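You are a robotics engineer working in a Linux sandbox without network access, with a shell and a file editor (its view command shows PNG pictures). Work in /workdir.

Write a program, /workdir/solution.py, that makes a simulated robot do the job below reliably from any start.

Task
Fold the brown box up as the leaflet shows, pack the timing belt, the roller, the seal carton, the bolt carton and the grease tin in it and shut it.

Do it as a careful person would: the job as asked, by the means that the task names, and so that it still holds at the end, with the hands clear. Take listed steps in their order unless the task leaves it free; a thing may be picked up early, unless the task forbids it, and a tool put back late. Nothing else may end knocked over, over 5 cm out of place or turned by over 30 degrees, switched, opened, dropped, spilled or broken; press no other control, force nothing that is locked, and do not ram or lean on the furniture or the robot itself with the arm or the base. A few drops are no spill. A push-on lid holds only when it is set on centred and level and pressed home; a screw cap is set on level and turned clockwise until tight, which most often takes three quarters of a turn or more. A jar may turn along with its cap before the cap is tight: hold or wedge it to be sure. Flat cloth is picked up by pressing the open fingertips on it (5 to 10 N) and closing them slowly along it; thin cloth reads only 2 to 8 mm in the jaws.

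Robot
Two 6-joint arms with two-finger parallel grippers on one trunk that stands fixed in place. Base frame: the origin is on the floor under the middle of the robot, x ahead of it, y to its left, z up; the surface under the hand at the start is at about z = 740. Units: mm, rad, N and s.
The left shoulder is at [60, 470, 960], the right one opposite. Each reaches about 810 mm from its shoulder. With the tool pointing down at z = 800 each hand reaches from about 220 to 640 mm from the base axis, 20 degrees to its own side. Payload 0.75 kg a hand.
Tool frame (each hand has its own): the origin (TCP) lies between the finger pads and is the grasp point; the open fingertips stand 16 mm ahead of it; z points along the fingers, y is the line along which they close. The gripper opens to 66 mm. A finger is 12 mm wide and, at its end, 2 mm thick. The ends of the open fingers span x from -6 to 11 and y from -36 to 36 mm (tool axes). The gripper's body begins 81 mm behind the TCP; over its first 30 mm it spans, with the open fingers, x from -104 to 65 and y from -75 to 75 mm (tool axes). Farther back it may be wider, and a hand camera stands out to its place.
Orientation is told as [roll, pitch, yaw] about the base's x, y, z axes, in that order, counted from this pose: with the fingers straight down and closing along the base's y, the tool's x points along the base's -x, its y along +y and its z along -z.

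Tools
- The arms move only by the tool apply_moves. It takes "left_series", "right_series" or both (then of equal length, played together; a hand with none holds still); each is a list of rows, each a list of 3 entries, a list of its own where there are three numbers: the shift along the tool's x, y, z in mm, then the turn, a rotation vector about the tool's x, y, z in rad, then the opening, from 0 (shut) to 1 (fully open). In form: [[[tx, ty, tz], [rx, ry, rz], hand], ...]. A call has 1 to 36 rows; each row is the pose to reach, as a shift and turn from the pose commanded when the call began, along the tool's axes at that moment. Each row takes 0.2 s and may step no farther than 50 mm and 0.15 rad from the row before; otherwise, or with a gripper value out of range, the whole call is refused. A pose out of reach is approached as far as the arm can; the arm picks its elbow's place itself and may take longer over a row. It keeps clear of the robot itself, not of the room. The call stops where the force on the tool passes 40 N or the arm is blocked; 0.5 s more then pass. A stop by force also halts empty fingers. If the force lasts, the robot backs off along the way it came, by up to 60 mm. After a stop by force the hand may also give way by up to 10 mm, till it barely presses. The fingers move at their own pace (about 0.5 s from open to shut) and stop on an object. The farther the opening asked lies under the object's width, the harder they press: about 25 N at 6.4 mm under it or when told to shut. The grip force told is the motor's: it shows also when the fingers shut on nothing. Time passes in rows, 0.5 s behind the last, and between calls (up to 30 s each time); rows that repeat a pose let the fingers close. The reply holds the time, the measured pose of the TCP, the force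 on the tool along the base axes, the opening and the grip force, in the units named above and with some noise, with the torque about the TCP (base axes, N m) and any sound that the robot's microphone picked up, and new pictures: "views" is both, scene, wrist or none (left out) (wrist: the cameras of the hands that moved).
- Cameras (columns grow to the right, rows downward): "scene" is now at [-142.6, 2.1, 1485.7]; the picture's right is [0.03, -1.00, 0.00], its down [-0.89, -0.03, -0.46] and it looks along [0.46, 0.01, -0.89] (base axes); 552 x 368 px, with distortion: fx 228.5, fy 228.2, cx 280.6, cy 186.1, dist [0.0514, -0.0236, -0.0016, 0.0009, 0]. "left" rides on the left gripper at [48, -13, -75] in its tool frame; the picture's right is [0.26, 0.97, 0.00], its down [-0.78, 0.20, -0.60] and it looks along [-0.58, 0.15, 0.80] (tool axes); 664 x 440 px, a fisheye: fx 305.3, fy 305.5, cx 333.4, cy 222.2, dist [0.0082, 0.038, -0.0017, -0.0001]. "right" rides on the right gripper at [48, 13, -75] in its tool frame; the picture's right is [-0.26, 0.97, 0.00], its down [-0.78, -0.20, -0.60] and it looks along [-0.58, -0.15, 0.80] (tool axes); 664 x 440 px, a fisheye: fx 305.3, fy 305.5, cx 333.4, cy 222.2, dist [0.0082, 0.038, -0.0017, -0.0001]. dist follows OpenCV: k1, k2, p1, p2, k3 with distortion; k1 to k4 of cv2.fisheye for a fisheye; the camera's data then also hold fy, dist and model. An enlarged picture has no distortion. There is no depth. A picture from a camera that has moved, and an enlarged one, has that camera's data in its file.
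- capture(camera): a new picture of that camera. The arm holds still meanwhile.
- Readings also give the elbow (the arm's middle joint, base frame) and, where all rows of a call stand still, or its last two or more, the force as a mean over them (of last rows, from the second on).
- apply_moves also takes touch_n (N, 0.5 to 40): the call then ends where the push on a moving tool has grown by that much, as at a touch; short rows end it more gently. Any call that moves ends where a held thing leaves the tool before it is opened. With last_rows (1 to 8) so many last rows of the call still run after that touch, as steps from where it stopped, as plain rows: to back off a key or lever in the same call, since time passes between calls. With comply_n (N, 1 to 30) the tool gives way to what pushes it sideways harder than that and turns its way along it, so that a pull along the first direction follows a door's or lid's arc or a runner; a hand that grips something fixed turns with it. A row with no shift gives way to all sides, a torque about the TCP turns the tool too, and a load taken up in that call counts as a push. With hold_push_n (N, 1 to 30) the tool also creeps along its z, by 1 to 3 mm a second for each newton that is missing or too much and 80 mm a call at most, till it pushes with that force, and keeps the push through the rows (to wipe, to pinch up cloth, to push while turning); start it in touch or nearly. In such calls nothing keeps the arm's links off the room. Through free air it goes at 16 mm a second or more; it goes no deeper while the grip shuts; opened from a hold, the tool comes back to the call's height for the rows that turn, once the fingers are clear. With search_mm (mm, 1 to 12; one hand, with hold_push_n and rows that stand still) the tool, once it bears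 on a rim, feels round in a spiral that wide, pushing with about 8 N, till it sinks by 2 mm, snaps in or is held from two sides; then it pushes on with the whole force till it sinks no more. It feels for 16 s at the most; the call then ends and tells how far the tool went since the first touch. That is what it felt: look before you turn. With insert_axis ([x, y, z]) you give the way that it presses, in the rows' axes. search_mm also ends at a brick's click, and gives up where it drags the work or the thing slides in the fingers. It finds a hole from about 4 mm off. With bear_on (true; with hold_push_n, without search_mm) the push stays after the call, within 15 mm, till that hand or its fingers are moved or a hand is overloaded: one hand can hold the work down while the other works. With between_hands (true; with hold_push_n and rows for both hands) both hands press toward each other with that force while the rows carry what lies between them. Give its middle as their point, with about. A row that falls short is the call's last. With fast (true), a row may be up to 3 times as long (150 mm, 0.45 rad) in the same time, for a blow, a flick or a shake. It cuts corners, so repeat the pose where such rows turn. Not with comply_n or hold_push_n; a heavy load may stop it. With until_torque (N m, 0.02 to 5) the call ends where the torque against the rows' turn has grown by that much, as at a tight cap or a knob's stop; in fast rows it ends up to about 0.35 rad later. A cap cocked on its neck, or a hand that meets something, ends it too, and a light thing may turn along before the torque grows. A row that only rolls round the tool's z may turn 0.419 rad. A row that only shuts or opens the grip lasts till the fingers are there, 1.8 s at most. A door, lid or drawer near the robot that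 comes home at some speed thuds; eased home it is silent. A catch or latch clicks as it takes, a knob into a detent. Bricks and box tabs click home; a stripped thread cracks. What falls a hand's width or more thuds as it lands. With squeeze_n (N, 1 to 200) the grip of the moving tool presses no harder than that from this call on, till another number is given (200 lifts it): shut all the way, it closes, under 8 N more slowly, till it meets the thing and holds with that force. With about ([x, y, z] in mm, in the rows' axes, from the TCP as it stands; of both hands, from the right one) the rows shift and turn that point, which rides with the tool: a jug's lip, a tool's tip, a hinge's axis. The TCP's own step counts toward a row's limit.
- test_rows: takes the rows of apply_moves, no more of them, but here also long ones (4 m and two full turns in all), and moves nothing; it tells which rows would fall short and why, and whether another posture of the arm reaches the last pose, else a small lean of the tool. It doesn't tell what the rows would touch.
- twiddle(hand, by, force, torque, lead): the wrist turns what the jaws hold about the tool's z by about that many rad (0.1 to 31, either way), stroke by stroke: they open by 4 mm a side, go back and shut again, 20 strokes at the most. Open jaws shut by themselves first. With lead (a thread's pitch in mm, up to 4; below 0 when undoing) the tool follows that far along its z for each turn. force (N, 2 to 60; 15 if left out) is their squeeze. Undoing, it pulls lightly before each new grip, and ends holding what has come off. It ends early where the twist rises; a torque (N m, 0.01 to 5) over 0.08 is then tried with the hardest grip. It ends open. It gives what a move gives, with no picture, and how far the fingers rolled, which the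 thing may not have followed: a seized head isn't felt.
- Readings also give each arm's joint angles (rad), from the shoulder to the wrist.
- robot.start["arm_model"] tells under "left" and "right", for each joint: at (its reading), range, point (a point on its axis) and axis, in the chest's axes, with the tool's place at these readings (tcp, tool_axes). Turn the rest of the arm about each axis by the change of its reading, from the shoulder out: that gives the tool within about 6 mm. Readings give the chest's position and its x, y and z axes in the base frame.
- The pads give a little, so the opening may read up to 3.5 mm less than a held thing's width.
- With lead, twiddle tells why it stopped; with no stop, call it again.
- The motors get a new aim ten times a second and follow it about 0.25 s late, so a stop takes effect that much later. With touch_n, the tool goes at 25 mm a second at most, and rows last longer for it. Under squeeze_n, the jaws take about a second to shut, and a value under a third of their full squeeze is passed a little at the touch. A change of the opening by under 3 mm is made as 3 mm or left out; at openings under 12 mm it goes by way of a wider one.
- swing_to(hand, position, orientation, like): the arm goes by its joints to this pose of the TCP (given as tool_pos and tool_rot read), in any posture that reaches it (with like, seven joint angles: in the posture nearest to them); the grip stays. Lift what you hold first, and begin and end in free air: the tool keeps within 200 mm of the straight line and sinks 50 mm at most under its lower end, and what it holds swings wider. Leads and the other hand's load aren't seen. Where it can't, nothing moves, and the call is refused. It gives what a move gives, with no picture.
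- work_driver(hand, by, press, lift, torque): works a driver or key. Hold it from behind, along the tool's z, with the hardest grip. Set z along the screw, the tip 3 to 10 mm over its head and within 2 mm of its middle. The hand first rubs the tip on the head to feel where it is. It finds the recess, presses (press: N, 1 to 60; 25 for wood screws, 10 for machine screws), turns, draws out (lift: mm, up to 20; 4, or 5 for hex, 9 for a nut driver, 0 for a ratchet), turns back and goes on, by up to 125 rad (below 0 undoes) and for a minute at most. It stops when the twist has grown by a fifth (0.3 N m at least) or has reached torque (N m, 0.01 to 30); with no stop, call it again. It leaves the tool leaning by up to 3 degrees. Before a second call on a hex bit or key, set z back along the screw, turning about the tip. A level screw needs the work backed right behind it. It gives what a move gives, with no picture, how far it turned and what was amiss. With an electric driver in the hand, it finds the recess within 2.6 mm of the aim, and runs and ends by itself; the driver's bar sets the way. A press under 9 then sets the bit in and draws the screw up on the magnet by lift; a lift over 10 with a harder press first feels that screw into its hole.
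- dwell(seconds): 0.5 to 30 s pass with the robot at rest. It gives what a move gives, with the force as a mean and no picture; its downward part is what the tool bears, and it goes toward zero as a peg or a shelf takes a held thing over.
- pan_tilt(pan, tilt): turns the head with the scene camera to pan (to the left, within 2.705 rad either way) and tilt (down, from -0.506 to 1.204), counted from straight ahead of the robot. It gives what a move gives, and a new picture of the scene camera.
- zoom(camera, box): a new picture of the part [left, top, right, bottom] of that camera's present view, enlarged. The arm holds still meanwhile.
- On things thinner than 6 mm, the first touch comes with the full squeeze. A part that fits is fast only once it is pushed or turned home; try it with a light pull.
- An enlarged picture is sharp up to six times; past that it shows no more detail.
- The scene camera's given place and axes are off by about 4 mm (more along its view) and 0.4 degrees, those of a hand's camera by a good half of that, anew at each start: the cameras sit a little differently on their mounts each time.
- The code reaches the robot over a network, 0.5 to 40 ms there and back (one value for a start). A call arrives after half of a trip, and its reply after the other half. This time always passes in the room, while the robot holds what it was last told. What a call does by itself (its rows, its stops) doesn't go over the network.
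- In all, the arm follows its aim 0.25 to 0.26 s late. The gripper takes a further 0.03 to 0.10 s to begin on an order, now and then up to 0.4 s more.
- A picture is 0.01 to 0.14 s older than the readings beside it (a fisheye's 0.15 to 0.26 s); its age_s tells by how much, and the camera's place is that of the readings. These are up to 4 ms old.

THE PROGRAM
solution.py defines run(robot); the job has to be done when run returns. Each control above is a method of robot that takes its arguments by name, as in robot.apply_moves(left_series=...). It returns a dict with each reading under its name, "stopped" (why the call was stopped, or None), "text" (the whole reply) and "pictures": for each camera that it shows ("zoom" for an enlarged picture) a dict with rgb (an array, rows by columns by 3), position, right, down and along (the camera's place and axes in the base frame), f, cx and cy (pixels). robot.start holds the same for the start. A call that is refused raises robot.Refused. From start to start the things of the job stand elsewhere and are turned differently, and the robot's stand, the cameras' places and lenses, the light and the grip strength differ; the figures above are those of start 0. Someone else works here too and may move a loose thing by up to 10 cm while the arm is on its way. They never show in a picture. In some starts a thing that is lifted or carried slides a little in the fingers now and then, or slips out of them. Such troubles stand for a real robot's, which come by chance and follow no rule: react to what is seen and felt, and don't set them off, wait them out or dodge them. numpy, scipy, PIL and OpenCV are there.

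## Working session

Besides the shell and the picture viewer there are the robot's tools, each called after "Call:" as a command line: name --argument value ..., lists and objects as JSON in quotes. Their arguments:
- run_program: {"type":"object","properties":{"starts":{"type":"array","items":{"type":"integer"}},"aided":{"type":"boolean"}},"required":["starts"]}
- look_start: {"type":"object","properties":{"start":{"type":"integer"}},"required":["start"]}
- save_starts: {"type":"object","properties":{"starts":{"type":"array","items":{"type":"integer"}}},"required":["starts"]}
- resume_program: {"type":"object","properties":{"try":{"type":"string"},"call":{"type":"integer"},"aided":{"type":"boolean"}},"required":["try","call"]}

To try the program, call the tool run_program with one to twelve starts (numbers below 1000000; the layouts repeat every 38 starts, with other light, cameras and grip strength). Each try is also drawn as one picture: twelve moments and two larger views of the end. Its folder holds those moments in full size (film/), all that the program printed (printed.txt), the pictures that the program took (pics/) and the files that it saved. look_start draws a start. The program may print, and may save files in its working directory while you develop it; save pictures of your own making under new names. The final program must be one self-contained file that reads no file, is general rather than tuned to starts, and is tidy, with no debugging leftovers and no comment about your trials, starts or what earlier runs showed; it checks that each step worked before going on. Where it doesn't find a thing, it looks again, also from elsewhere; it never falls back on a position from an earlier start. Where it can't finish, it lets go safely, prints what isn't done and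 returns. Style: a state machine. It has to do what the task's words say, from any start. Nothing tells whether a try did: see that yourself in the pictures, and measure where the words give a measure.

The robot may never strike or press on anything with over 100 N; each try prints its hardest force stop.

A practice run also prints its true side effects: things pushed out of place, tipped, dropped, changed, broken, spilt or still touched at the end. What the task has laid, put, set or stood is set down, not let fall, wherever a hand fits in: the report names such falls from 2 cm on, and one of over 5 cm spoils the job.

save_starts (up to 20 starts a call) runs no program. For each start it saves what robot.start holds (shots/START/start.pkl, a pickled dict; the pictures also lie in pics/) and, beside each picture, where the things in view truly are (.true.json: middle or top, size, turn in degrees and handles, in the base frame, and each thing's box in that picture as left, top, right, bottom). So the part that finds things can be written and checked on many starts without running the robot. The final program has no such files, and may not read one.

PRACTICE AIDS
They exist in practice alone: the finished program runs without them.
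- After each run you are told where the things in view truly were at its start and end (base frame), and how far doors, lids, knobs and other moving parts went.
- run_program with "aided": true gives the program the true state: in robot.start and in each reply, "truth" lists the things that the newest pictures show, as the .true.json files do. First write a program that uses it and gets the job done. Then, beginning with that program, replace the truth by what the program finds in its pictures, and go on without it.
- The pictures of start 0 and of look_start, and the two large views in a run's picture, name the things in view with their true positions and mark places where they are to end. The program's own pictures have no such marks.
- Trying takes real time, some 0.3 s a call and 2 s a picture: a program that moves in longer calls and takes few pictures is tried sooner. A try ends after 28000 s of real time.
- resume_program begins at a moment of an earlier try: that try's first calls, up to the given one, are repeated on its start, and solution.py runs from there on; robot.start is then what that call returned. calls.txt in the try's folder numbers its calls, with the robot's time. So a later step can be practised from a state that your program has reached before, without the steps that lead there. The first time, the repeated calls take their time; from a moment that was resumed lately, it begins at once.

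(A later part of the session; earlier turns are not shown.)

```bash
cd /workdir; sed -n 1,460p src/p5_skills.py
```

```text
# ------------------------------------------------------------------------------------------- using the hands

class Hands:
    """Moves that every step needs."""

    def __init__(self, body, bench):
        self.body, self.bench = body, bench
        self.left, self.right = body.arms

    def easiest(self, arm, options, ways, liking=lambda option: 0):
        """The option whose ways the arm takes with the most room to spare."""
        solids = self.bench.solids()
        ease, option = max(((arm.ease(ways(option), solids) + liking(option), option) for option in options),
                           key=lambda entry: entry[0])
        if ease < -0.5:
            raise Trouble(f'the {arm.name} hand cannot get to its work')
        return option

    def approach(self, arm, way, finger=0, height=70):
        """Go to a pose from straight above."""
        above = Way(np.r_[way.tip[:2], max(way.tip[2], TABLE + height)], way.axes, way.opening)
        arm.travel(above, self.bench.solids(box=True), finger)
        if way.tip[2] < above.tip[2]:
            arm.move(way, finger=finger)

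    def lift_off(self, arm, height=80, opening=None):
        """Stop pushing, then rise."""
        tip, opening = arm.tip(), arm.row.opening if opening is None else opening
        arm.move(Way(tip, arm.axes, opening), Way(np.r_[tip[:2], max(tip[2], TABLE + height)], arm.axes, opening),
                 squeeze_n=200)

    def park(self, *arms):
        for arm in arms or self.body.arms:
            rest = Way(np.array([280, -arm.sign * 500, 1020]), FINGERS_DOWN, OPEN)
            if np.linalg.norm(arm.tip() - rest.tip) > 30:
                arm.travel(rest, self.bench.solids(box=self.bench.box is not None))

    def withdraw(self, arm):
        """Let go of whatever the hand touches and back it out of the work."""
        opening = min(OPEN, arm.width + 12) if arm.width > 1.5 else 0
        arm.load = arm.load[:0]
        tip, back = arm.tip(), -arm.axes[:, 2]
        arm.row = arm.row._replace(opening=opening)
        for way_out in back / max(back[2], 0.5), UP:
            ways = [Way(tip, arm.axes, opening, rows=3), Way(tip + way_out * max(20, TABLE + 90 - tip[2]), arm.axes, opening)]
            if all(arm.solve(way) is not None for way in ways):
                return arm.move(*ways, squeeze_n=200)
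        arm.wait(0.6, squeeze_n=200)

    def hold(self, arm, spot, closing, lean, opening, force):
        """Pin the blank to the table with both fingertips at this spot, the wrist leaning along Y."""
        box = self.bench.box
        way = Way(box.at(*spot, 4 + 5 * abs(np.sin(np.radians(lean)))), box.tool(closing, lean * EY), opening)
        self.approach(arm, way._replace(tip=way.tip + 10 * UP))
        arm.bear(way, force)
        if arm.tip()[2] > way.tip[2] + 8:
            raise Trouble(f'the {arm.name} hand came down on something')

    def peer(self, arm, y, *loose, height=90):
        """Measure the box with this hand's camera above its middle line. Notices if the box has moved away."""
        box = self.bench.box

        def ways(option):
            side, lean = option
            return [Way(box.at(0, y, height), box.tool(side * EX, -side * lean * EY), OPEN)]

        def near(option):
            q = arm.solve(ways(option)[0])
            return 0 if q is None else -0.1 * np.abs(q - arm.row.joints).max() + 0.002 * option[1]

        arm.travel(ways(self.easiest(arm, product((1, -1), (15, 0, -15)), ways, liking=near))[0],
                   self.bench.solids(box=True))
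        self.bench.look(*loose, arm=arm)
        if np.linalg.norm(self.bench.box.origin - box.origin) > 20:
            raise Trouble('the box has been moved')
        return self.bench.box.angles

    def drag(self, goal):
        """Slide the blank over the table with the fingertips of both hands, pulling harder until they are there."""
        box, holds = self.bench.box, {}
        poses = [box.changed(share * (goal.place - box.place)) for share in np.linspace(0, 1, 5)]
        for arm, y in (self.right, -25), (self.left, 235):
            def way(pose, option):
                x, closing, lean = option
                return Way(pose.at(x, y, 4), pose.tool(closing * EY, -lean * EX), OPEN)

            option = self.easiest(arm, product((-40, 0, 40), (1, -1), (0, 15)), lambda o: [way(box, o), way(goal, o)],
                                  liking=lambda o: -0.002 * (abs(o[0]) + o[2]))
            holds[arm] = [way(pose, option) for pose in poses]
            self.approach(arm, holds[arm][0]._replace(tip=holds[arm][0].tip + 10 * UP))
        self.body.play({arm: arm.line([ways[0]._replace(push=-12 * UP)], step=5) for arm, ways in holds.items()})
        if any(arm.tip()[2] > TABLE + 14 for arm in holds):
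            raise Trouble('a hand came down on something')
        tips = np.array([[way.tip for way in ways] for ways in holds.values()])
        tips[:, :, 2] = [[arm.tip()[2]] for arm in holds]
        shifts = tips[:, -1] - tips[:, 0]
        targets = shifts + [arm.tip() for arm in holds]

        def pulls(presses):
            return np.stack([sliding_pulls(pose, goal.place - box.place, hands, presses)
                             for pose, hands in zip(poses, tips.swapaxes(0, 1))], 1)

        def slip(presses):
            return (np.linalg.norm(pulls(presses), axis=2).mean(1) / presses).max() + 0.01 * presses.max()

        presses = min((np.array([press, 27 - press]) for press in range(7, 21)), key=slip)
        rows, first = 2 + int(np.linalg.norm(shifts, axis=1).max() / 40), 0
        for friction in np.arange(0.45, 1.05, 0.08):
            pushes = friction * pulls(presses) - presses[:, None, None] * UP
            self.body.play({arm: arm.line([Way(tip, way.axes, OPEN, push, rows)
                                           for tip, way, push in zip(tips[n], ways, pushes[n])][first:])
                            for n, (arm, ways) in enumerate(holds.items())})
            rows, first = 2, -1
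            if ((targets - [arm.tip() for arm in holds]) * shifts).sum() < 1.5 * np.linalg.norm(shifts, axis=1).sum():
                break
        self.body.play({arm: arm.line([Way(arm.tip(), arm.axes, OPEN, -12 * UP, 2), Way(arm.tip(), arm.axes, OPEN, rows=3),
                                       Way(arm.tip() + 70 * UP, arm.axes, OPEN)]) for arm in holds})
        self.bench.move_box(goal.changed(angles=box.angles))


def sliding_pulls(box, motion, hands, presses):
    """The pulls at two hands that keep the blank sliding this way, for a coefficient of friction of 1."""
    feet = np.array([box.at(x, y, 0) for y in (-HALF_Y, HALF_Y, 140, 310) for x in (-HALF_X, HALF_X)])
    forces = np.array([unit(np.r_[motion[:2], 0] + np.cross(motion[2] * UP, foot - box.origin)) * load
                       for foot, load in zip(feet, np.repeat(presses / 4, 4))])
    span = hands[1] - hands[0]
    couple = np.cross(np.cross(feet - hands.mean(0), forces).sum(0) * UP, span) / (span @ span)
    along = span * (forces.sum(0) @ span) / (span @ span)
    return (forces.sum(0) - along) / 2 + np.array([-couple, couple]) + np.outer(presses / presses.sum(), along)


# A flap that lies flat at first: a point on its crease, the way in from there, its length, the wrist's lean,
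# the crease's stiffness in N m per rad, how far below the flap's edge the finger pushes, how far it is overfolded.
Flap = namedtuple('Flap', 'name hinge inward length lean stiffness depth overfold')


class Folding(Hands):
    """Ways of bending the card."""

    def finger_for(self, arm, ways):
        """Which finger (1 or -1) goes on the inner side; the camera is best on the hand's low side."""
        return self.easiest(arm, (1, -1), ways, liking=lambda inner: -0.01 * np.sign(ways(inner)[0].axes[2, 0]))

    def pinch(self, arm, flap, angle, vigour, inset=10, farthest=45):
        """Press one finger down inside the crease, push the other against the flap's edge and roll the edge up."""
        box = self.bench.box
        anchor, press = box.at(*(flap.hinge + inset * flap.inward)) + 4 * UP, -10 * UP

        def edge(bend):
            c, s = heading(bend)
            return np.array([inset + flap.length * c + 1.5 * s, flap.length * s - 1.5 * c - 1.5])

        def way(inner, tilt, width, under=0):
            axes = rotation(np.cross(UP, box.axes @ flap.inward) * np.radians(tilt)) @ box.tool(inner * flap.inward, flap.lean)
            return Way(anchor - inner * axes[:, 1] * under / 2, axes, width - under, press)

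        def middle(way, inner):
            return way._replace(tip=way.tip - inner * way.axes[:, 1] * way.opening / 2)

        inner = self.finger_for(arm, lambda side: [middle(way(side, tilt, 55), side) for tilt in (-2, 20, 45)])
        wide, heights = min(OPEN, inset + flap.length + 8), []
        self.approach(arm, Way(anchor + 12 * UP, way(inner, -6, wide).axes, wide), inner, height=60)
        for finger, probe in (-inner, way(inner, -6, wide)._replace(tip=anchor + 3.5 * UP)), (inner, way(inner, 1, wide)):
            arm.move(probe, probe._replace(rows=2), finger=inner, step=5)
            heights.append(arm.tip(finger)[2])
        level = np.degrees((heights[0] - heights[1]) / wide) - 1
        up_finger = edge(angle) @ heading(90 + level)
        width = edge(angle) @ heading(level) - 0.087 * up_finger
        arm.move(way(inner, level, wide), way(inner, level, width + 1), finger=inner)
        press = (-13 if angle > 5 else -20) * UP + vigour * box.axes @ flap.inward
        arm.move(way(inner, level, width), way(inner, level, width - 3, 6), finger=inner, squeeze_n=vigour + 4)
        up_finger, stroke = up_finger if angle > 5 else -1, []
        for bend in np.arange(angle + 5, 150, 5):
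            out, up = edge(bend)
            lifted = np.degrees(np.arctan2(up, out) - np.arcsin(up_finger / np.hypot(out, up)))
            if lifted <= farthest:
                tilt, reached = lifted, bend
                stroke.append(way(inner, tilt, edge(bend) @ heading(tilt) - 0.087 * up_finger - 3, 6))
        arm.move(*stroke, finger=inner)
        press = -12 * UP
        arm.move(way(inner, tilt, OPEN), finger=inner, squeeze_n=200)
        back = way(inner, tilt / 2, OPEN)
        arm.move(back, back._replace(push=ZERO), Way(anchor + 50 * UP, back.axes, OPEN), finger=inner)
        return max(angle, spring_back(reached))

    def sweep(self, arm, flap, start, top):
        """Push a flap that already stands up a little round its crease with one finger, as far as `top`."""
        box = self.bench.box
        hinge, inward = box.at(*flap.hinge[:2], CARD / 2), box.axes @ flap.inward
        bent, bias = start / 0.68 + 15, np.zeros(3)

        def directions(angle):
            c, s = heading(angle)
            return UP * s - inward * c, UP * c + inward * s

        def way(inner, angle):
            along, normal = directions(angle)
            depth = max(np.interp(angle, (25, 70), (0, flap.depth)), min(start / 3, 6))
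            tip = hinge + flap.length * along - 1.5 * normal - depth * directions(max(angle, 85))[0]
            force = 1000 * flap.stiffness * spring(angle, bent) / (flap.length - depth * (angle > 85))
            force += np.interp(angle, (133, 145, 160), (0, 5, 8)) * ('side' in flap.name)
            return Way(tip + bias, box.tool(inner * flap.inward, flap.lean), OPEN,
                       force * normal - along * np.interp(angle, (30, 65), (8, 0)))

        inner = self.finger_for(arm, lambda side: [
            way(side, angle)._replace(tip=way(side, angle).tip + 33 * inward) for angle in (start, 90, top)])
        first = way(inner, start)
        outside_flap = Way(first.tip - 9 * inward, first.axes, OPEN, rows=2)
        self.approach(arm, Way(outside_flap.tip + 8 * UP, first.axes, OPEN), -inner)
        arm.move(outside_flap, first._replace(push=first.push / 2, rows=3), first._replace(rows=2), finger=-inner)
        angle = start
        for goal in (30, 60, 90, top - 30, top - 12, top - 4, top, top, top):
            if angle <= goal <= top:
                arm.move(*(way(inner, a) for a in np.linspace(angle, goal, int((goal - angle) / 6) + 2)[1:]), finger=-inner)
                angle = goal
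                if angle >= 60 and np.linalg.norm(arm.force) < 18:
                    error, (along, normal) = way(inner, angle).tip - bias - arm.tip(-inner), directions(angle)
                    bias += 0.9 * normal * (error @ normal) + 0.3 * along * (error @ along) * (angle >= 90)
        arm.wait(2)
        rest, bent = max(start, spring_back(top)), max(bent, top)
        for goal in np.linspace(top, rest, 3)[1:]:
            bias *= 0.3
            arm.move(*(way(inner, a) for a in np.linspace(angle, goal, 6)[1:]), finger=-inner)
            angle = goal
        clear = way(inner, rest).tip - 12 * inward
        arm.move(Way(clear, first.axes, OPEN), Way(clear + 50 * UP, first.axes, OPEN), finger=-inner)
        return rest

    def raise_flap(self, arm, flap, least, viewpoint, carried=()):
        """Bend a flap until it rests at `least` or more. `carried` are creases that may bend along with it."""
        top, slips = flap.overfold, 0
        for rounds_left in reversed(range(8)):
            angle = self.peer(arm, viewpoint, flap.name, *carried)[flap.name]
            if angle >= least:
                return
            if not rounds_left:
                break
            if angle < 4:
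                lean, vigour = ((1, 10), (1.5, 13), (0, 13))[slips % 3]
                angle, slips = self.pinch(arm, flap._replace(lean=lean * flap.lean), 0, vigour), slips + 1
            elif angle < 24:
                angle = self.pinch(arm, flap, angle, 10)
            else:
                angle, top = self.sweep(arm, flap, angle, top), min(top + 3, flap.overfold + 8)
            self.bench.expect(**{flap.name: angle}, **dict.fromkeys(carried, -36 * (angle > 80)))
        raise Trouble(f'the {flap.name} does not stay up')

    def turn_ear(self, arm, side, row, start, top):
        """Push an ear (at X = side, Y = row, each 1 or -1) in round its upright crease with one finger."""
        box, finger, bias, bent = self.bench.box, -side * row, np.zeros(3), start / 0.68 + 15
        root = box.at(side * 103, row * EAR_Y, 17)

        def directions(angle):
            c, s = heading(angle)
            return box.axes @ (-side * s, row * c, 0), box.axes @ (-side * c, -row * s, 0)

        def way(angle, lean):
            (along, normal), (c, s) = directions(angle), heading(angle)
            tip = root + 45 * along - (1.5 + 4.2 * abs(s) + 2 * max(0, -c)) * normal - np.interp(angle, (40, 140), (0, 4)) * UP
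            return Way(tip + bias, box.tool(-row * EX, row * lean * EY), OPEN, normal * 130 * spring(angle, bent) / 45)

        def between_fingers(lean):
            return [way(a, lean)._replace(tip=way(a, lean).tip - side * 33 * box.axes[:, 0]) for a in (start, 60, top)]

        lean = self.easiest(arm, (27, 35, 42, 48), between_fingers, liking=lambda lean: -0.015 * lean)
        beside = Way(way(start, lean).tip - 20 * directions(start)[1], way(start, lean).axes, OPEN)
        self.approach(arm, beside, finger)
        bias += beside.tip - arm.tip(finger)
        angle = start - 4
        arm.move(way(angle, lean), finger=finger)
        for goal in (0, 30, 70, top - 38, top - 18, top - 6, top):
            if goal > angle:
                arm.move(*(way(a, lean) for a in np.linspace(angle, goal, int((goal - angle) / 9) + 2)[1:]), finger=finger)
                angle, along, error = goal, directions(goal)[0], way(goal, lean).tip - bias - arm.tip(finger)
                bias += 0.8 * error - 0.5 * along * (error @ along)
        arm.wait(2)
        rest, bent = spring_back(top), top
        for goal in (top - 25, rest - 13):
            bias *= 0.3
            arm.move(*(way(a, lean) for a in np.linspace(angle, goal, 5)[1:]), finger=finger)
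            angle = goal
        arm.move(Way(way(angle, lean).tip - 65 * beside.axes[:, 2], beside.axes, OPEN), finger=finger)
        return rest

    def roll_front(self, arm, x):
        """Lift the inner wall's edge and roll the front wall up and over the ears."""
        box, bias = self.bench.box, np.zeros(3)
        start = np.array([box.angles[name] for name in FRONT])

        def way(angles, lean, opening, depth, force, forward):
            turns = np.cumsum(np.maximum(angles, start))
            end = (-HALF_Y, 1.5) + (heading(turns).T * (-1, 1)).T @ (WALL, WALL_TOP, INNER_WALL)
            normal = heading(turns[2])[::-1]
            back = heading(max(turns[2], 113 - lean) if turns[2] < 100 else turns[2]) * (-1, 1)
            y, z = end - 1.5 * normal - depth * back - (np.interp(turns[2], (150, 200), (2, 0)), 0)
            return Way(box.at(x, y, max(z, 3)) + bias, box.tool(EY, -lean * EY), opening,
                       box.axes @ np.r_[0, force * normal + (forward, 0)])

        stages = [stage for stage in FRONT_ROLL if sum(stage[0]) > start.sum() - 15]
        first = way(start, *stages[0][1:3], 9, 0, 0)
        behind = np.r_[0, -heading(start.sum())[::-1]] if start.sum() > 60 else -EY
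        self.approach(arm, Way(first.tip + 12 * box.axes @ behind, first.axes, first.opening), 1, height=60)
        arm.move(first, finger=1, step=8)
        for *stage, trim in stages:
            arm.move(way(*stage), finger=1, step=8, turn=0.06)
            error = way(*stage).tip - arm.tip(1)
            bias += trim * (error - bias) if trim >= 0 else (2 - error[2]) * UP

    def shove_front(self, arm, x):
        """Stand a front wall that has sprung back upright again: one finger pushes it, the other bears on the inner wall."""
        box = self.bench.box
        behind = Way(box.at(x, -140, 26), box.tool(EY, -30 * EY), OPEN)
        self.approach(arm, behind, -1)
        upright = behind._replace(tip=box.at(x, -96, 38), push=4 * box.axes[:, 1])
        arm.move(upright, upright._replace(axes=box.tool(EY), opening=42), finger=-1, step=6, turn=0.06)

    def lock_front(self, arm, x, thumb):
        """Squeeze both walls together and stroke them down, while the other hand presses on their top."""
        box = self.bench.box

        def way(y, z, opening, pull=0, press=0, rows=None):
            return Way(box.at(x, y, z), box.tool(EY), opening, -box.axes @ (0, pull, press), rows)

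        arm.move(way(-85, 20, 28), way(-85, 8, 28))
        for pull in (0, 8, 16, 24):
            if arm.width > 11:
                arm.move(way(-84.5, 13 if pull else 8, 0, pull, rows=4))
                arm.wait(1)
        if not 7 < arm.width < 12:
            raise Trouble('the inner wall did not come down')
        arm.move(way(-88, 12, 0, rows=2), way(-88, 12, 16, rows=4), way(-88, 22, 16, rows=4))
        arm.move(way(-88, 22, 0, rows=1), way(-88, 22, 0, rows=5), squeeze_n=15)
        self.lift_off(thumb)
        top = thumb.descend(Way(box.at(-65, -87, 50), box.tool(EX, 43 * EY - 8 * EX), 0), (27, 17, 10))
        thumb.move(top._replace(push=-4 * UP, rows=3))
        for force, z in (16, 17), (23, 12), (29, 7):
            self.body.play({thumb: thumb.line([top._replace(push=-force * box.axes @ (0, 0.25, 1), rows=5)]),
                            arm: arm.line([way(-88, z, 0, press=12, rows=5)])})
        thumb.move(top._replace(rows=3), top._replace(tip=top.tip + box.axes @ (0, 30, 30)))
        arm.move(way(-88, 7, 0, press=5), way(-88, 7, 16, rows=4))
        self.lift_off(arm, opening=30)

    def steady(self, arm):
        """Take hold of a side wall and press the box down on the table."""
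        box = self.bench.box

        def ways(option):
            side, closing = option
            return [Way(box.at(side * HALF_X, -35, 32), box.tool(closing * EX, -35 * EY), 22)]

        way = ways(self.easiest(arm, product((1, -1), (1, -1)), ways, liking=lambda option: 0.1 * option[0]))[0]
        self.approach(arm, way._replace(tip=way.tip + 40 * UP))
        way = arm.descend(way, (30, 20, 8))
        arm.move(way, way._replace(opening=0, rows=7), way._replace(opening=0, push=-10 * UP), squeeze_n=15)
        if not 1 < arm.width < 5:
            raise Trouble('the side wall is not in the fingers')

    def lift_lid(self, arm):
        """Take the lid by its near wing and bend it up, so that a finger fits under it."""
        box = self.bench.box
        start = box.angles['back wall'] + box.angles['lid']

        def way(bend, opening=0):
            return Way(box.at(-WING_X, *lid_point(0.56 * bend, 0.44 * bend, 125, 20.5)), box.tool(-EX, -0.25 * bend * EY),
                       opening, UP * (bend > start))

        self.approach(arm, way(start, 26))
        arm.move(way(start)._replace(rows=7), squeeze_n=12)
        arm.move(*map(way, np.linspace(start, 82, 12)[1:]))
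        arm.wait(1)
        arm.move(*(way(bend)._replace(push=ZERO) for bend in (70, 58, 47, 37)))
        self.lift_off(arm, 200, 26)

    def peg(self, back, lid, along, lean, force=0):
        """The shut fingertips behind the lid, this far along it; their flank bears on its edge while it is low."""
        box, flank = self.bench.box, 102 - lean
        point = lid_point(back, lid, along, -6)
        if flank > back + lid:
            point = lid_point(back, lid, LID, -6) - (LID - along) * heading(flank)
        return Way(box.at(0, *point), box.tool(-EX, lean * EY), 0, box.axes @ np.r_[0, force * heading(back + lid + 90)])

    def swing_lid(self, arm, stages):
        """Push the lid up and over from behind, through those of these stages that lie ahead of it."""
        box = self.bench.box
        back, lid = box.angles['back wall'], box.angles['lid']
        ahead = [stage for stage in stages if sum(stage[:2]) > back + lid + 5] or stages[-1:]
        first = self.peg(back, lid, *ahead[0][2:4])
        behind = box.axes @ np.r_[0, heading(max(0, back + lid - 90))]
        arm.travel(Way(first.tip + 50 * behind, first.axes, 0), self.bench.solids(box=True))
        arm.move(first, *(self.peg(*stage) for stage in ahead), step=15)
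        arm.wait(4)
        self.bench.expect(back_wall=90, lid=stages[-1][1])

    def tuck_flap(self, arm, backstop):
        """With one finger on the lid and one on the flap, bend the flap in and steer it down behind the front wall."""
        box, opening, bias = self.bench.box, 48, np.zeros(3)

        def on_flap(lid, flap, radius=28):
            return lid_point(90, lid, LID, 0) + radius * heading(90 + lid + flap) + 2 * heading(lid + flap)

        def way(lid, front, forward=0, down=1):
            along = [lid_point(90, lid, s, -2.5) for s in np.arange(100, LID, 0.25)]
            rear = min(along, key=lambda p: abs(np.linalg.norm(p - front) - opening) + 1000 * (p[0] < front[0]))
            lean = np.degrees(np.arctan2(*(rear - front)[::-1]))
            return Way(box.at(0, *rear) + bias, box.tool(EY, -lean * EY), opening, box.axes @ (0, forward, -down))

        first = way(72, on_flap(72, min(48, box.angles['flap'] - 6)))
        arm.travel(Way(first.tip + 60 * UP, first.axes, opening), self.bench.solids(box=True), 1)
        bias += arm.descend(first._replace(push=ZERO), (45, 30, 15), 1).tip - first.tip
        arm.move(first._replace(tip=first.tip + bias), finger=1, step=5)

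        stop = Way(box.at(0, 106, 38), box.tool(-EX, 45 * EY), 0)
        backstop.move(Way(backstop.tip() + 10 * UP, stop.axes, 0), stop._replace(tip=stop.tip + 45 * UP))
        stop = backstop.descend(stop, (30, 15))
        backstop.move(stop, Way(stop.tip - 8.5 * box.axes[:, 1], stop.axes, 0, -2 * box.axes[:, 1], 4))

        def gets_to(lid, front, forward=0, down=1):
            rows = arm.line([way(lid, front, forward, down)], 1, step=5, turn=0.04)
            counter = Way(stop.tip - 8.5 * box.axes[:, 1], stop.axes, 0, -(2 + forward) * box.axes[:, 1], len(rows))
            self.body.play({arm: rows, backstop: backstop.line([counter])})
            error = way(lid, front).tip - bias - arm.tip(1)
            if error[2] > -5:
                bias[:] += 0.4 * error
            return error[2] > -5

        for flap, forward in (60, 1), (80, 3), (104, 4.5):
            gets_to(72, on_flap(72, flap), forward)
        for farther in (0, 3, 6, 9):
            gets_to(76, on_flap(76, 104, 27) + (farther, 0), 5 + farther / 3)
            if gets_to(80, (farther - 78, 58), 5.5 + farther / 3) and gets_to(83, (-84, 58), 1):
                break
        else:
            raise Trouble('the flap does not go in behind the front wall')
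        for stage in (87, (-89, 56), 0, 2), (90, (-89, 52), 0, 4), (90, (-89, 52), 0, 6):
            gets_to(*stage)
        arm.shift(80 * UP)
        backstop.move(Way(backstop.tip() + box.axes @ (0, 30, 10), stop.axes, 0), step=5)
        self.bench.expect(back_wall=90, lid=90, flap=90)


# The front wall's, its top's and the inner wall's angles; the wrist's lean; the opening; how far behind the edge
# the finger pushes; the push on the card and the push toward the box; the share of the error that is taken up.
FRONT_ROLL = (
    ((10, 12, 10), 46, 0, 8, 1, 2, 0),
    ((24, 15, 22), 46, 0, 8, 2, 2, 0.7),
    ((45, 17, 24), 44, 20, 12, 3, 0, 0),
    ((60, 20, 25), 42, 50, 14, 3, 0, 0.7),
    ((70, 26, 27), 40, 66, 14, 3, 0, 0.7),
    ((75, 36, 33), 35, 66, 14, 3, 0, 0.7),
    ((78, 50, 44), 28, 66, 13, 4, 0, 0),
    ((80, 64, 54), 17, 58, 11, 5, 0, 0),
    ((83, 75, 63), 10, 44, 10, 5, 0, -1),
    ((86, 84, 73), 5, 27, 10, 4, 2, -1),
    ((90, 90, 90), 0, 5, 12, 0, 3, 0),
)
# The back wall's and the lid's angles, how far along the lid the fingertips are, the wrist's lean, the push.
LID_UP = ((28, 10, 150, 48, 1), (47, 13, 150, 48, 1), (62, 14, 150, 48, 1), (76, 14, 140, 48, 1), (90, 12, 130, 45, 1))
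LID_OVER = (*LID_UP, (90, 35, 120, 42, 1), (90, 48, 115, 42, 1), (90, 58, 100, 44, 1), (90, 70, 70, 48, 2))
```

```bash
cd /workdir; cat src/p2_arms.py
```

```text
# ------------------------------------------------------------------------------------------- the arms

UPPER_ARM, ELBOW_BEND, FOREARM, WRIST = np.hypot(59.55, 300), np.arctan2(59.55, 300), 300.0, 200.0
JOINT_LOW = np.array([-3.03, -1.79, 0.25, -3.0, 0.03, -3.0])
JOINT_HIGH = np.array([3.03, 1.2, 3.08, 3.0, 2.15, 3.0])
COMPLIANCE = np.array([15, 3.3, 3.8, 11, 4.5, 80]) * 1e-3     # rad per N m
LAG_UP = np.array([2, 6, 6, 2, 1, 3]) * 1e-3                  # how far a joint stays behind its aim, rising
LAG_DOWN = np.array([-2, -19, -6, -2, -6, -2]) * 1e-3         # and falling
FINGERS_DOWN = np.diag([-1.0, 1.0, -1.0])
OPEN = 66.0
PLATFORM_EDGE, PLATFORM_TOP = 185.0, 813.0
OWN_BODY = [block((-400, -700, 600), (PLATFORM_EDGE, 700, PLATFORM_TOP)),
            block((0, 410, 800), (120, 530, 1000)), block((0, -530, 800), (120, -410, 1000))]

HAND_SPHERES = np.array([(-2, y, -83, 21) for y in (-57, -29, 0, 29, 57)]
                        + [(x, 0, -113, 28) for x in (-10, -40, -68, -92)]
                        + [(50, 0, -80, 24), (0, 0, -150, 38), (0, 0, -195, 42)], float)
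FINGER_SPHERES = np.array([(-14, 14, -48, 15), (10, 14, -48, 15), (0, 9, -24, 14), (2, 6, -5, 9), (3, 2, 10, 6)], float)

# A pose on a straight way: a fingertip's place, the tool's axes, the opening, the force to exert, the rows to take.
Way = namedtuple('Way', 'tip axes opening push rows', defaults=(ZERO, None))
# One row: the true joint angles wanted, the lag and push allowed for, the opening, the joint angles to ask for.
Row = namedtuple('Row', 'joints lag push opening order')


def fingertip(opening, finger=0):
    """The tip of the finger on the tool's +y or -y side (1, -1), or the point between both (0)."""
    return np.array([3.4, finger * opening / 2, 16.0])


class Arm:
    """One soft arm, steered by its true pose: the joints' zero errors, friction and give are allowed for."""

    def __init__(self, body, name):
        self.body, self.name = body, name
        self.sign = 1.0 if name == 'right' else -1.0
        self.shoulder = np.array([60.0, -self.sign * 470, 960.0])
        self.offsets = np.zeros(6)
        self.load = np.zeros((0, 4))
        self.sent = self.reading()
        self.row = Row(self.joints(), (LAG_UP + LAG_DOWN) / 2, ZERO, self.width, None)

    # ---- kinematics

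    def forward(self, q):
        """The tool's place and axes, the elbow and the wrist."""
        swing = yaw(self.sign * q[0])
        elbow = self.shoulder + swing @ pitch(q[1] + ELBOW_BEND)[:, 2] * UPPER_ARM
        forearm = swing @ pitch(q[1] + q[2])
        wrist = elbow + forearm[:, 2] * FOREARM
        axes = forearm @ yaw(self.sign * q[3]) @ pitch(q[4]) @ yaw(self.sign * q[5])
        return wrist + axes[:, 2] * WRIST, axes, elbow, wrist

    def inverse(self, place, axes):
        wrist = place - axes[:, 2] * WRIST - self.shoulder
        cosine = np.clip((wrist @ wrist - UPPER_ARM ** 2 - FOREARM ** 2) / (2 * UPPER_ARM * FOREARM), -1, 1)
        bend, swing = np.arccos(cosine), np.arctan2(wrist[1], wrist[0])
        lift = (np.arctan2(np.hypot(*wrist[:2]), wrist[2])
                - np.arctan2(FOREARM * np.sin(bend), UPPER_ARM + FOREARM * cosine))
        m = (yaw(swing) @ pitch(lift + bend)).T @ axes
        return np.array([self.sign * swing, lift - ELBOW_BEND, bend + ELBOW_BEND,
                         self.sign * np.arctan2(m[1, 2], m[0, 2]), np.arccos(np.clip(m[2, 2], -1, 1)),
                         self.sign * np.arctan2(m[2, 1], -m[2, 0])])

    def solve(self, way, finger=0):
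        q = self.inverse(way.tip - way.axes @ fingertip(way.opening, finger), way.axes)
        return q if np.all((q > JOINT_LOW) & (q < JOINT_HIGH)) else None

    def jacobian(self, q):
        place, axes, elbow, wrist = self.forward(q)
        swing = yaw(self.sign * q[0])
        forearm = swing @ pitch(q[1] + q[2])
        joint_axes = np.array([self.sign * UP, swing[:, 1], swing[:, 1], self.sign * forearm[:, 2],
                               (forearm @ yaw(self.sign * q[3]))[:, 1], self.sign * axes[:, 2]])
        levers = place - np.array([self.shoulder, self.shoulder, elbow, wrist, wrist, wrist])
        return np.c_[np.cross(joint_axes, levers) / 1000, joint_axes].T

    def spheres(self, q=None, opening=None):
        """Spheres (x, y, z, radius) that cover the hand, what it carries and the arm."""
        place, axes, elbow, wrist = self.forward(self.row.joints if q is None else q)
        finger = FINGER_SPHERES + (0, (self.row.opening if opening is None else opening) / 2, 0, 0)
        hand = np.vstack([finger, finger * (1, -1, 1, 1), HAND_SPHERES, self.load])
        hand[:, :3] = hand[:, :3] @ axes.T + place
        links = np.vstack([np.linspace(wrist, elbow, 7)[1:], np.linspace(elbow, self.shoulder, 7)[1:4]])
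        return np.vstack([hand, np.c_[links, np.full(len(links), 38)]])

    # ---- readings

    @property
    def other(self):
        return self.body.left if self is self.body.right else self.body.right

    @property
    def width(self):
        return min(OPEN, self.body.last[f'{self.name}_grip_width'])

    @property
    def squeeze(self):
        return self.body.last[f'{self.name}_grasp_force']

    @property
    def force(self):
        return np.array(self.body.last.get(f'{self.name}_mean force', self.body.last[f'{self.name}_ft_force']))

    @property
    def axes(self):
        return self.forward(self.row.joints)[1]

    def reading(self):
        about_x, about_y, about_z = self.body.last[f'{self.name}_tool_rot']
        return (np.array(self.body.last[f'{self.name}_tool_pos'], float),
                yaw(about_z) @ pitch(about_y) @ roll(about_x) @ FINGERS_DOWN)

    def joints(self):
        q = np.delete(self.body.last[f'{self.name}_joint angles'], 2)
        (place, axes), (rough_place, rough_axes) = self.reading(), self.forward(q)[:2]
        j = self.jacobian(q)
        error = np.r_[(place - rough_place) / 1000, rotation_vector(axes @ rough_axes.T)]
        return q + np.linalg.solve(j.T @ j + 1e-4 * np.eye(6), j.T @ error) + self.offsets

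    def tip(self, finger=0):
        place, axes = self.forward(self.joints())[:2]
        return place + axes @ fingertip(self.width, finger)

    def set_offsets(self, offsets):
        self.row = self.row._replace(joints=self.row.joints + offsets - self.offsets)
        self.offsets = offsets

    # ---- planning

    def line(self, ways, finger=0, step=25, turn=0.1):
        """Rows that take a fingertip straight from pose to pose."""
        q, lag, push, opening, _ = self.row
        place, axes = self.forward(q)[:2]
        tip, rows = place + axes @ fingertip(opening, finger), []
        for way in ways:
            spin = rotation_vector(axes.T @ way.axes)
            count = way.rows or int(np.ceil(max(
                1, np.linalg.norm(way.tip - tip) / step, np.linalg.norm(spin) / turn,
                np.linalg.norm(way.push - push) / 6, abs(finger * (way.opening - opening)) / 6)))
            for u in np.arange(1, count + 1) / count:
                now = Way(tip + u * (way.tip - tip), axes @ rotation(u * spin),
                          opening + u * (way.opening - opening), push + u * (way.push - push))
                goal = self.solve(now, finger)
                if goal is None or np.abs(goal - q).max() > 1.5:
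                    raise Trouble(f'a pose is out of the {self.name} hand\'s reach')
                lag, q = np.clip(lag + 4 * (goal - q), LAG_DOWN, LAG_UP), goal
                lever = now.axes @ fingertip(now.opening, finger) / 1000
                torque = self.jacobian(q).T @ np.r_[now.push, np.cross(lever, now.push)]
                rows.append(Row(q, lag, now.push, now.opening, q - self.offsets + lag + COMPLIANCE * torque))
            tip, axes, opening, push = way[:4]
        return rows

    def clearance(self, q, opening, solids):
        spheres = self.spheres(q, opening)
        return min(solids.distance(spheres), sphere_gap(spheres, self.other.spheres()))

    def ease(self, ways, solids, finger=0, room=20):
        """How far a run of poses keeps from the joints' limits and from obstacles: 1 is ample, 0 is not at all."""
        limits, free, before = 1.0, 1.0, None
        for way in ways:
            q = self.solve(way, finger)
            if q is None or (before is not None and np.abs(q - before).max() > 2):
                return -9.0
            limits = min(limits, min(*(q - JOINT_LOW), *(JOINT_HIGH - q), q[2] - JOINT_LOW[2] - 0.15) / 0.3)
            free, before = min(free, self.clearance(q, way.opening, solids) / room), q
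        return 0.9 * min(limits, free) + 0.1 * max(limits, free)

    def between(self, a, b, fine=1):
        stride = np.linalg.norm(self.forward(a)[0] - self.forward(b)[0])
        return np.linspace(a, b, 1 + int(np.ceil(fine * max(1, np.abs(b - a).sum() / 0.2, stride / 35))))[1:]

    def route(self, goal, opening, solids, margin):
        """Joint angles to pass on a free way to `goal`, found by growing a tree from each end."""
        start, random = self.row.joints, np.random.default_rng(0)
        ends = [(q, self.clearance(q, opening, solids)) for q in (start, goal)]

        def free(a, b):
            return all(self.clearance(q, opening, solids)
                       > min(margin, *(room - 2 + 20 * np.abs(q - end)[:3].sum() for end, room in ends))
                       for q in random.permutation(self.between(a, b, 2)))

        if free(start, goal):
            return [goal]
        trees = [[start]], [[goal]]
        for n in range(500):
            spread = min(1.0, 0.15 + n / 120)
            q = start + np.clip(random.uniform(-0.3, 1.3), 0, 1) * (goal - start)
            q = q + spread * random.normal((-0.1, -0.3, 0, 0, 0, 0), (0.25, 0.2, 0.25, 0.3, 0.3, 0.4))
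            q = np.clip(q, JOINT_LOW + 0.12, JOINT_HIGH - 0.05)
            if self.clearance(q, opening, solids) < margin / 2:
                continue
            joined = []
            for tree in trees:
                nearest = min(tree, key=lambda path: np.abs(path[-1] - q) @ (3, 3, 3, 1, 1, 0.5))
                branch = next((path for path in (tree[0], nearest) if free(path[-1], q)), None)
                if branch:
                    tree.append(branch + [q])
                    joined.append(tree[-1])
            if len(joined) == 2:
                return joined[0][1:] + joined[1][-2::-1]
        raise Trouble(f'no free way for the {self.name} hand')

    # ---- moving

    def move(self, *ways, finger=0, step=25, turn=0.1, **options):
        if not self.body.play({self: self.line(ways, finger, step, turn)}, **options):
            self.body.play({self: self.line(ways[-1:], finger, step, turn)}, **options)

    def shift(self, by, opening=None, push=ZERO, rows=None, **options):
        """Move from where the hand truly is, keeping its orientation."""
        opening = self.row.opening if opening is None else opening
        self.move(Way(self.tip() + by, self.axes, opening, push, rows), **options)

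    def travel(self, way, solids, finger=0, margin=15):
        """Go to a pose through free air."""
        goal = self.solve(way, finger)
        if goal is None:
            raise Trouble(f'a pose is out of the {self.name} hand\'s reach')
        q, rows = self.row.joints, []
        for corner in self.route(goal, max(way.opening, self.width), solids, margin):
            lag = np.clip(self.row.lag + 4 * (corner - q), LAG_DOWN, LAG_UP)
            rows += [Row(p, lag, ZERO, way.opening, p - self.offsets + lag) for p in [*self.between(q, corner), corner]]
            q = corner
        self.body.play({self: rows})

    def wait(self, seconds, **options):
        self.body.play({self: [self.row._replace(order=None)] * max(1, round(seconds / 0.2))}, **options)

    def settle(self, tip, finger=0):
        """Trim the push until the fingertip, in free air, is at `tip`; returns the push that this takes."""
        for _ in range(4):
            error = tip - self.tip(finger)
            if np.linalg.norm(error) < 1:
                break
            j = self.jacobian(self.row.joints)[:3]
            push = self.row.push + np.linalg.solve(1000 * (j * COMPLIANCE) @ j.T + 0.5 * np.eye(3), error)
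            self.move(Way(tip, self.axes, self.row.opening, push, 1), finger=finger)
        return self.row.push

    def descend(self, way, levels, finger=0):
        """Go down toward a pose by stages, taking up the arm's error on the way; returns the pose to ask for."""
        bias = np.zeros(3)
        for stage, level in enumerate(levels):
            self.move(way._replace(tip=way.tip + level * UP + bias), finger=finger, step=10)
            error = way.tip + level * UP - self.tip(finger)
            if stage and error[2] < -9:
                raise Trouble(f'the {self.name} hand came down on something')
            bias += 0.8 * error
        return way._replace(tip=way.tip + bias)

    def bear(self, way, force, finger=0):
        """Come down on something and push until the motors report this force; returns the push that this takes."""
        push = way.push - 0.6 * force * UP
        self.move(way._replace(push=push), way._replace(push=push, rows=3), finger=finger, step=5)
        push = push - np.clip(force - self.force[2], 0, 0.6 * force) * UP
        self.move(way._replace(push=push), finger=finger)
        return push


class Body:
    """Both arms and the link to the robot."""

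    def __init__(self, robot):
        self.robot, self.last, self.clicks = robot, robot.start, 0
        self.left, self.right = self.arms = Arm(self, 'left'), Arm(self, 'right')

    def play(self, plans, **options):
        """Run rows on one arm or both. False: card slid out of the fingers. Any other stop raises Trouble."""
        series = {arm: self.fill(arm, rows) for arm, rows in plans.items()}
        length = max(map(len, series.values()))
        for first in range(0, length, 36):
            part = {arm: (steps + steps[-1:] * length)[first:min(first + 36, length)] for arm, steps in series.items()}
            for arm, steps in part.items():
                start, axes = arm.sent
                options[f'{arm.name}_series'] = [
                    [(axes.T @ (place - start)).tolist(), rotation_vector(axes.T @ turned).tolist(),
                     float(np.clip(row.opening / OPEN, 0, 1))] for (place, turned), row in steps]
            self.last = self.robot.apply_moves(**options)
            for arm, steps in part.items():
                arm.sent, arm.row = steps[-1]
            self.clicks += sum(line.count('click') for line in self.last['text'].split('\n') if 'heard' in line)
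            if self.last['stopped'] or 'out of reach' in self.last['text']:
                return self.halted(series)
        return True

    @staticmethod
    def fill(arm, rows):
        """The tool poses to ask for, with more of them wherever a row would be too long."""
        (place, axes), steps = arm.sent, []
        for row in rows:
            goal, goal_axes = (place, axes) if row.order is None else arm.forward(row.order)[:2]
            spin = rotation_vector(axes.T @ goal_axes)
            count = 1 + int(max(np.linalg.norm(goal - place) / 48, np.linalg.norm(spin) / 0.145))
            steps += [((place + u * (goal - place), axes @ rotation(u * spin)), row)
                      for u in np.arange(1, count + 1) / count]
            place, axes = goal, goal_axes
        return steps

    def halted(self, moving):
        """After a stop the robot counts from where the hands are, so a hand that was pressing is told again."""
        stopped, slipped = self.last['stopped'], 'held thing' in self.last['text']
        pressing = {arm: [arm.row._replace(order=arm.inverse(*arm.sent))] * 2 for arm in self.arms if arm not in moving}
        for arm in self.arms if stopped else moving:
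            arm.sent = arm.reading()
            if arm in moving or not slipped:
                arm.row = arm.row._replace(joints=arm.joints(), push=ZERO)
        if not slipped:
            raise Trouble(f'a move was stopped: {stopped or "out of reach"}')
        if pressing and not self.play(pressing):
            self.play(pressing)
        if any(len(arm.load) for arm in moving):
            raise Trouble('a part slipped out of the fingers')
        return False
```

```bash
cd /workdir; cat dev/ev.sh dev/mv.sh; grep -n "^== " runs/114_start15/printed.txt | head -40; sed -n 1,200p runs/114_start15/printed.txt | cut -c1-220 | tail -120
```

```text
# ev.sh RUN [width]: notable events
grep -v '^ *$' /workdir/runs/$1/printed.txt | grep -E '^(Failed|Not done|The box|final|Trace|.*Error)|NOTE|drag\[|tug\[|MISSING|^==' | grep -v "held thing" | sed -E 's/\(the readings.*//; s/  +/ /g; s/stopped in row [0-9]+ //; s/ @call / @/' | awk '/^==/{h=$0; next} {if(h!=""){printf "%s:\n", h; h=""} print}' | cut -c1-${2:-140}
# mv.sh run first last [pattern to drop]
awk -v a=$2 -v b=$3 '$1>=a && $1<=b' /workdir/runs/$1/moves.txt | grep -v -E "${4:-travel|wait}" | sed -E 's/\| [lr]  at [^|]*//; s/\. / /g; s/\.\]/]/g; s/ +/ /g; s/ [a-z_]+:[0-9]+ \|/ |/' | cut -c1-200
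1:== survey the table @call 1 t=1
3:== calibrate the arms @call 8 t=12
7:== raise the far side @call 57 t=102
13:== raise the far side @call 69 t=122
27:== raise the near side @call 161 t=292
34:== fold the near back ear in @call 214 t=398
38:== fold the near front ear in @call 243 t=456
42:== fold the far back ear in @call 272 t=512
46:== fold the far front ear in @call 302 t=573
51:== fold the far front ear in @call 327 t=631
74:== fold the far front ear in @call 446 t=937
81:== fold the far front ear in @call 485 t=1025
88:== fold the far front ear in @call 524 t=1111
95:== fold the far front ear in @call 563 t=1197
102:== fold the far front ear in @call 602 t=1283
== survey the table @call 1 t=1
  map_table[7] (array([666.,  29.]), [np.float64(-694.0)], [np.float64(648.0)], {'timi': [701.0, -330.0], 'roll': [507.0, -453.0], 'seal': [332.0, 368.0], 'bolt': [510.0, 353.0], 'grea': [719.0, 375.0]}, {})
== calibrate the arms @call 8 t=12
  look0[9] s q=0.99 at [408.1 -85.9 -10.9] err [-3.1  2.1  0.4]
  look1[52] s q=0.99 at [408.1 -85.9 -10.9] err [-3.1  2.1  0.4]
  map_table[56] (array([674.,  31.]), [np.float64(-690.0)], [np.float64(648.0)], {'timi': [710.0, -329.0], 'roll': [515.0, -450.0], 'seal': [340.0, 366.0], 'bolt': [517.0, 352.0], 'grea': [727.0, 375.0]}, {'scene': array
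== raise the far side @call 57 t=102
  look2[58] s q=1.00 at [415.6 -85.8 -10.9] err [4.4 2.2 0.4]
  spot s bolt carton [516.  351.1 740. ] [-0.   3.1 -1.4]
  plan[59] ('bolt carton', np.float64(0.99), 'left', (90, 0), array([440., 410., 740.]))
  spot l bolt carton [516.5 350.2 740. ] [0.5 2.2 0.9]
Failed to raise the far side: the bolt carton is not in the fingers.
== raise the far side @call 69 t=122
  look3[70] s q=1.00 at [415.5 -85.7 -10.9] err [4.3 2.3 0.4]
  spot s bolt carton [535.2 446.3 740. ] [-0.8  2.3 -0.3]
  plan[71] ('bolt carton', np.float64(0.99), 'left', (90, 0), array([440., 430., 740.]))
  spot l bolt carton [536.7 446.5 740. ] [0.7 2.5 1.4]
  look4[87] s q=0.99 at [415.5 -85.7 -10.9] err [4.3 2.3 0.4]
  drag[96] [385. -60.   0.]
  look5[99] s q=0.99 at [394.1 -63.2  -3. ] err [4.3 1.8 0.4]
  drag[106] [385. -60.   0.]
  look6[109] s q=0.99 at [388.3 -59.6  -0.2] err [4.1 1.8 0.5]
  look7[116] r q=0.99 at [389.2 -60.8  -0.3] err [4.4 1.8 0.5] fs=-0/0 ffe=0/0 fbe=0/0
  look8[128] r q=0.99 at [387.5 -62.5  -1. ] err [4.1 1.7 0.6] fs=16/16 ffe=0/0 fbe=1/0
  look9[140] r q=0.99 at [385.  -64.4  -2. ] err [4.2 1.8 0.4] fs=30/31 ffe=-0/0 fbe=1/0
  look10[158] r q=0.99 at [384.9 -64.8  -2.1] err [4.1 1.6 0.5] fs=92/91 ffe=-39/-38 fbe=-38/-39
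== raise the near side @call 161 t=292
  look11[163] s q=0.99 at [385.7 -65.4  -1.8] err [4.3 1.8 0.4]
  drag[170] [401. -60.   0.]
  look12[173] s q=0.99 at [401.1 -60.1  -0.4] err [3.7 1.9 0.4]
  look13[180] r q=0.99 at [401.8 -61.   -0.3] err [4.2 1.6 0.6] ns=-0/0 nfe=-1/0 nbe=-1/0
  look14[192] r q=0.99 at [403.  -61.6  -0.2] err [4.6 1.8 0.7] ns=24/25 nfe=-0/0 nbe=-1/0
  look15[211] r q=1.00 at [403.4 -61.7  -0.1] err [3.8 1.5 0.4] ns=92/89 nfe=-34/-32 nbe=-33/-32
== fold the near back ear in @call 214 t=398
  look16[216] s q=0.99 at [403.4 -61.7  -0.1] err [3.8 2.1 0.4]
  look17[223] l q=0.99 at [404.2 -61.   -0.1] err [4.  1.8 0.5] nbe=-33/-32
  look18[240] l q=0.99 at [404.3 -60.9  -0.2] err [3.7 1.3 0.3] ns=88/81 nbe=88/88
== fold the near front ear in @call 243 t=456
  look19[245] s q=0.99 at [404.3 -60.6  -0.1] err [3.7 1.8 0.5] ns=88/81
  look20[252] r q=0.99 at [402.6 -64.3   0.5] err [4.4 1.7 0.5] nfe=-32/-32
  look21[269] r q=0.99 at [402.7 -65.    0.5] err [3.9 1.8 0.5] ns=87/80 nfe=81/82
== fold the far back ear in @call 272 t=512
  look22[274] s q=0.99 at [403.1 -65.6   0.5] err [3.9 1.8 0.6] ns=87/80
  look23[281] l q=0.99 at [403.4 -65.2   0.4] err [4.2 2.  0.4] fbe=-39/-38
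  look24[299] l q=0.99 at [403.8 -64.8   0.4] err [4.  1.8 0.6] fs=91/82 fbe=85/88
== fold the far front ear in @call 302 t=573
  look25[304] s q=0.99 at [404.1 -64.5   0.5] err [4.3 1.7 0.5]
  look26[311] r q=1.00 at [405.2 -65.5   0.2] err [3.8 1.9 0.5] ffe=-38/-38 nbe=88/98
   NOTE[322] stopped in row 1 (right hand): the arm was blocked (hand on something outside) turn_ear:1354 ear:1885
Failed to fold the far front ear in: a move was stopped: stopped in row 1 (right hand): the arm was blocked (hand on something outside); the commanded pose is now the measured one.
== fold the far front ear in @call 327 t=631
  look27[328] s q=0.98 at [414.8 -54.9   5.2] err [4.  2.1 0.6] ffe=-38/40 ns=83/76
  drag[335] [399. -60.   0.]
  look28[338] s q=0.98 at [411.  -58.8   3. ] err [4.2 1.2 0.5] ffe=-38/40 ns=83/76
  drag[345] [399. -60.   0.]
  look29[348] s q=0.98 at [408.9 -59.6   2.2] err [4.3 1.6 0.5] ffe=-38/40 ns=83/76
  drag[355] [399. -60.   0.]
  look30[358] s q=0.98 at [408.5 -59.6   2.1] err [4.1 1.8 0.6] ffe=-38/40 ns=83/76
  drag[365] [399. -60.   0.]
  look31[368] s q=0.98 at [407.7 -59.6   1.9] err [4.1 1.8 0.5] ffe=-38/40 ns=83/76
  drag[375] [399. -60.   0.]
  look32[378] s q=0.98 at [407.6 -59.7   1.9] err [4.2 1.7 0.4] ffe=-38/40 ns=83/76
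  drag[385] [399. -60.   0.]
  look33[388] s q=0.98 at [407.  -59.6   1.7] err [4.2 1.8 0.4] ffe=-38/40 ns=83/76
  drag[395] [399. -60.   0.]
  look34[398] s q=0.98 at [406.7 -59.7   1.7] err [4.1 1.7 0.5] ffe=-38/40 ns=83/76
  drag[405] [399. -60.   0.]
  look35[408] s q=0.98 at [406.4 -59.7   1.6] err [4.2 1.7 0.6] ffe=-38/40 ns=83/76
  drag[415] [399. -60.   0.]
  look36[418] s q=0.98 at [405.9 -59.7   1.5] err [4.3 1.7 0.6] ffe=-38/40 ns=83/76
  look37[425] r q=0.99 at [406.4 -59.8   1.5] err [4.  1.8 0.6] ffe=40/40
  look38[441] r q=0.99 at [410.9 -32.9   3.3] err [4.1 1.9 0.5] ffe=82/80 fbe=85/112 nbe=88/110
Failed to fold the far front ear in: the box has been moved.
== fold the far front ear in @call 446 t=937
  look39[447] s q=0.99 at [409.2 -32.1   3.3] err [3.8 1.7 0.5] ffe=82/44 ns=82/74
  drag[454] [399. -60.   0.]
  look40[457] s q=0.99 at [405.3 -57.    1. ] err [ 3.9 -3.2  0.6] ffe=82/44 ns=82/74
  look41[464] r q=1.00 at [405.8 -57.3   1. ] err [4.2 1.7 0.6] ffe=43/44
  look42[480] r q=1.00 at [409.2 -27.8   2.4] err [4.  1.8 0.4] ffe=83/81 fbe=85/114 nbe=88/110
Failed to fold the far front ear in: the box has been moved.
== fold the far front ear in @call 485 t=1025
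  look43[486] s q=0.99 at [408.  -26.    2.4] err [3.8 2.  0.6] ffe=83/45 ns=81/75
  drag[493] [399. -60.   0.]
  look44[496] s q=0.99 at [405.5 -54.1   1.1] err [4.3 1.9 0.5] ffe=83/45 ns=81/75
  look45[503] r q=1.00 at [406.3 -54.4   1.1] err [4.1 1.6 0.5] ffe=45/45
  look46[519] r q=1.00 at [408.7 -28.3   1.5] err [4.1 1.7 0.5] ffe=83/82 fbe=85/110 nbe=88/111
Failed to fold the far front ear in: the box has been moved.
== fold the far front ear in @call 524 t=1111
  look47[525] s q=0.99 at [407.3 -27.7   1.4] err [3.7 1.9 0.5] ffe=83/46
  drag[532] [399. -60.   0.]
  look48[535] s q=0.99 at [405.2 -54.4   0.7] err [4.  2.  0.6] ffe=83/46
  look49[542] r q=1.00 at [406.1 -54.7   0.7] err [4.3 1.7 0.5] ffe=46/46
  look50[558] r q=1.00 at [409.1 -27.    0.6] err [3.9 2.  0.6] ffe=84/82 fbe=85/110 nbe=88/111
Failed to fold the far front ear in: the box has been moved.
== fold the far front ear in @call 563 t=1197
  look51[564] s q=0.99 at [408.1 -26.7   0.5] err [3.9 1.7 0.6] ffe=84/46
  drag[571] [399. -60.   0.]
  look52[574] s q=0.99 at [405.4 -53.9   0.3] err [ 3.6 -3.7  0.8] ffe=84/46
  look53[581] r q=1.00 at [406.1 -54.1   0.3] err [4.5 1.5 0.5] ffe=45/46
  look54[597] r q=1.00 at [412.4 -27.1   3.2] err [4.  2.1 0.3] ffe=82/81 fbe=85/112 nbe=88/107
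Failed to fold the far front ear in: the box has been moved.
== fold the far front ear in @call 602 t=1283
  look55[603] s q=0.99 at [411.8 -26.9   3.1] err [3.8 1.9 0.4] ffe=82/46 ns=80/73
  drag[610] [399. -60.   0.]
  look56[613] s q=0.99 at [407.4 -55.7   1.3] err [ 3.8 -3.9  0.8] ffe=82/46 ns=80/73
  drag[622] [399. -60.   0.]
  look57[625] s q=0.99 at [403.9 -58.8   0.5] err [3.7 1.4 0.8] ffe=82/46 ns=80/73
  look58[632] r q=0.99 at [404.4 -59.1   0.5] err [4.2 1.7 0.5] ffe=45/46
  look59[648] r q=0.99 at [409.9 -32.9   3.4] err [4.3 1.9 0.5] ffe=80/81 fbe=85/111 nbe=88/106
Failed to fold the far front ear in: the box has been moved.
Not done: fold the far front ear in, bend the inner wall, lock the front wall, raise the far wing, raise the near wing, raise the flap, slide the box between the hands, pack the timing belt, pack the roller, pack the sea
final 
                                                                                                                                                                                                                            
```

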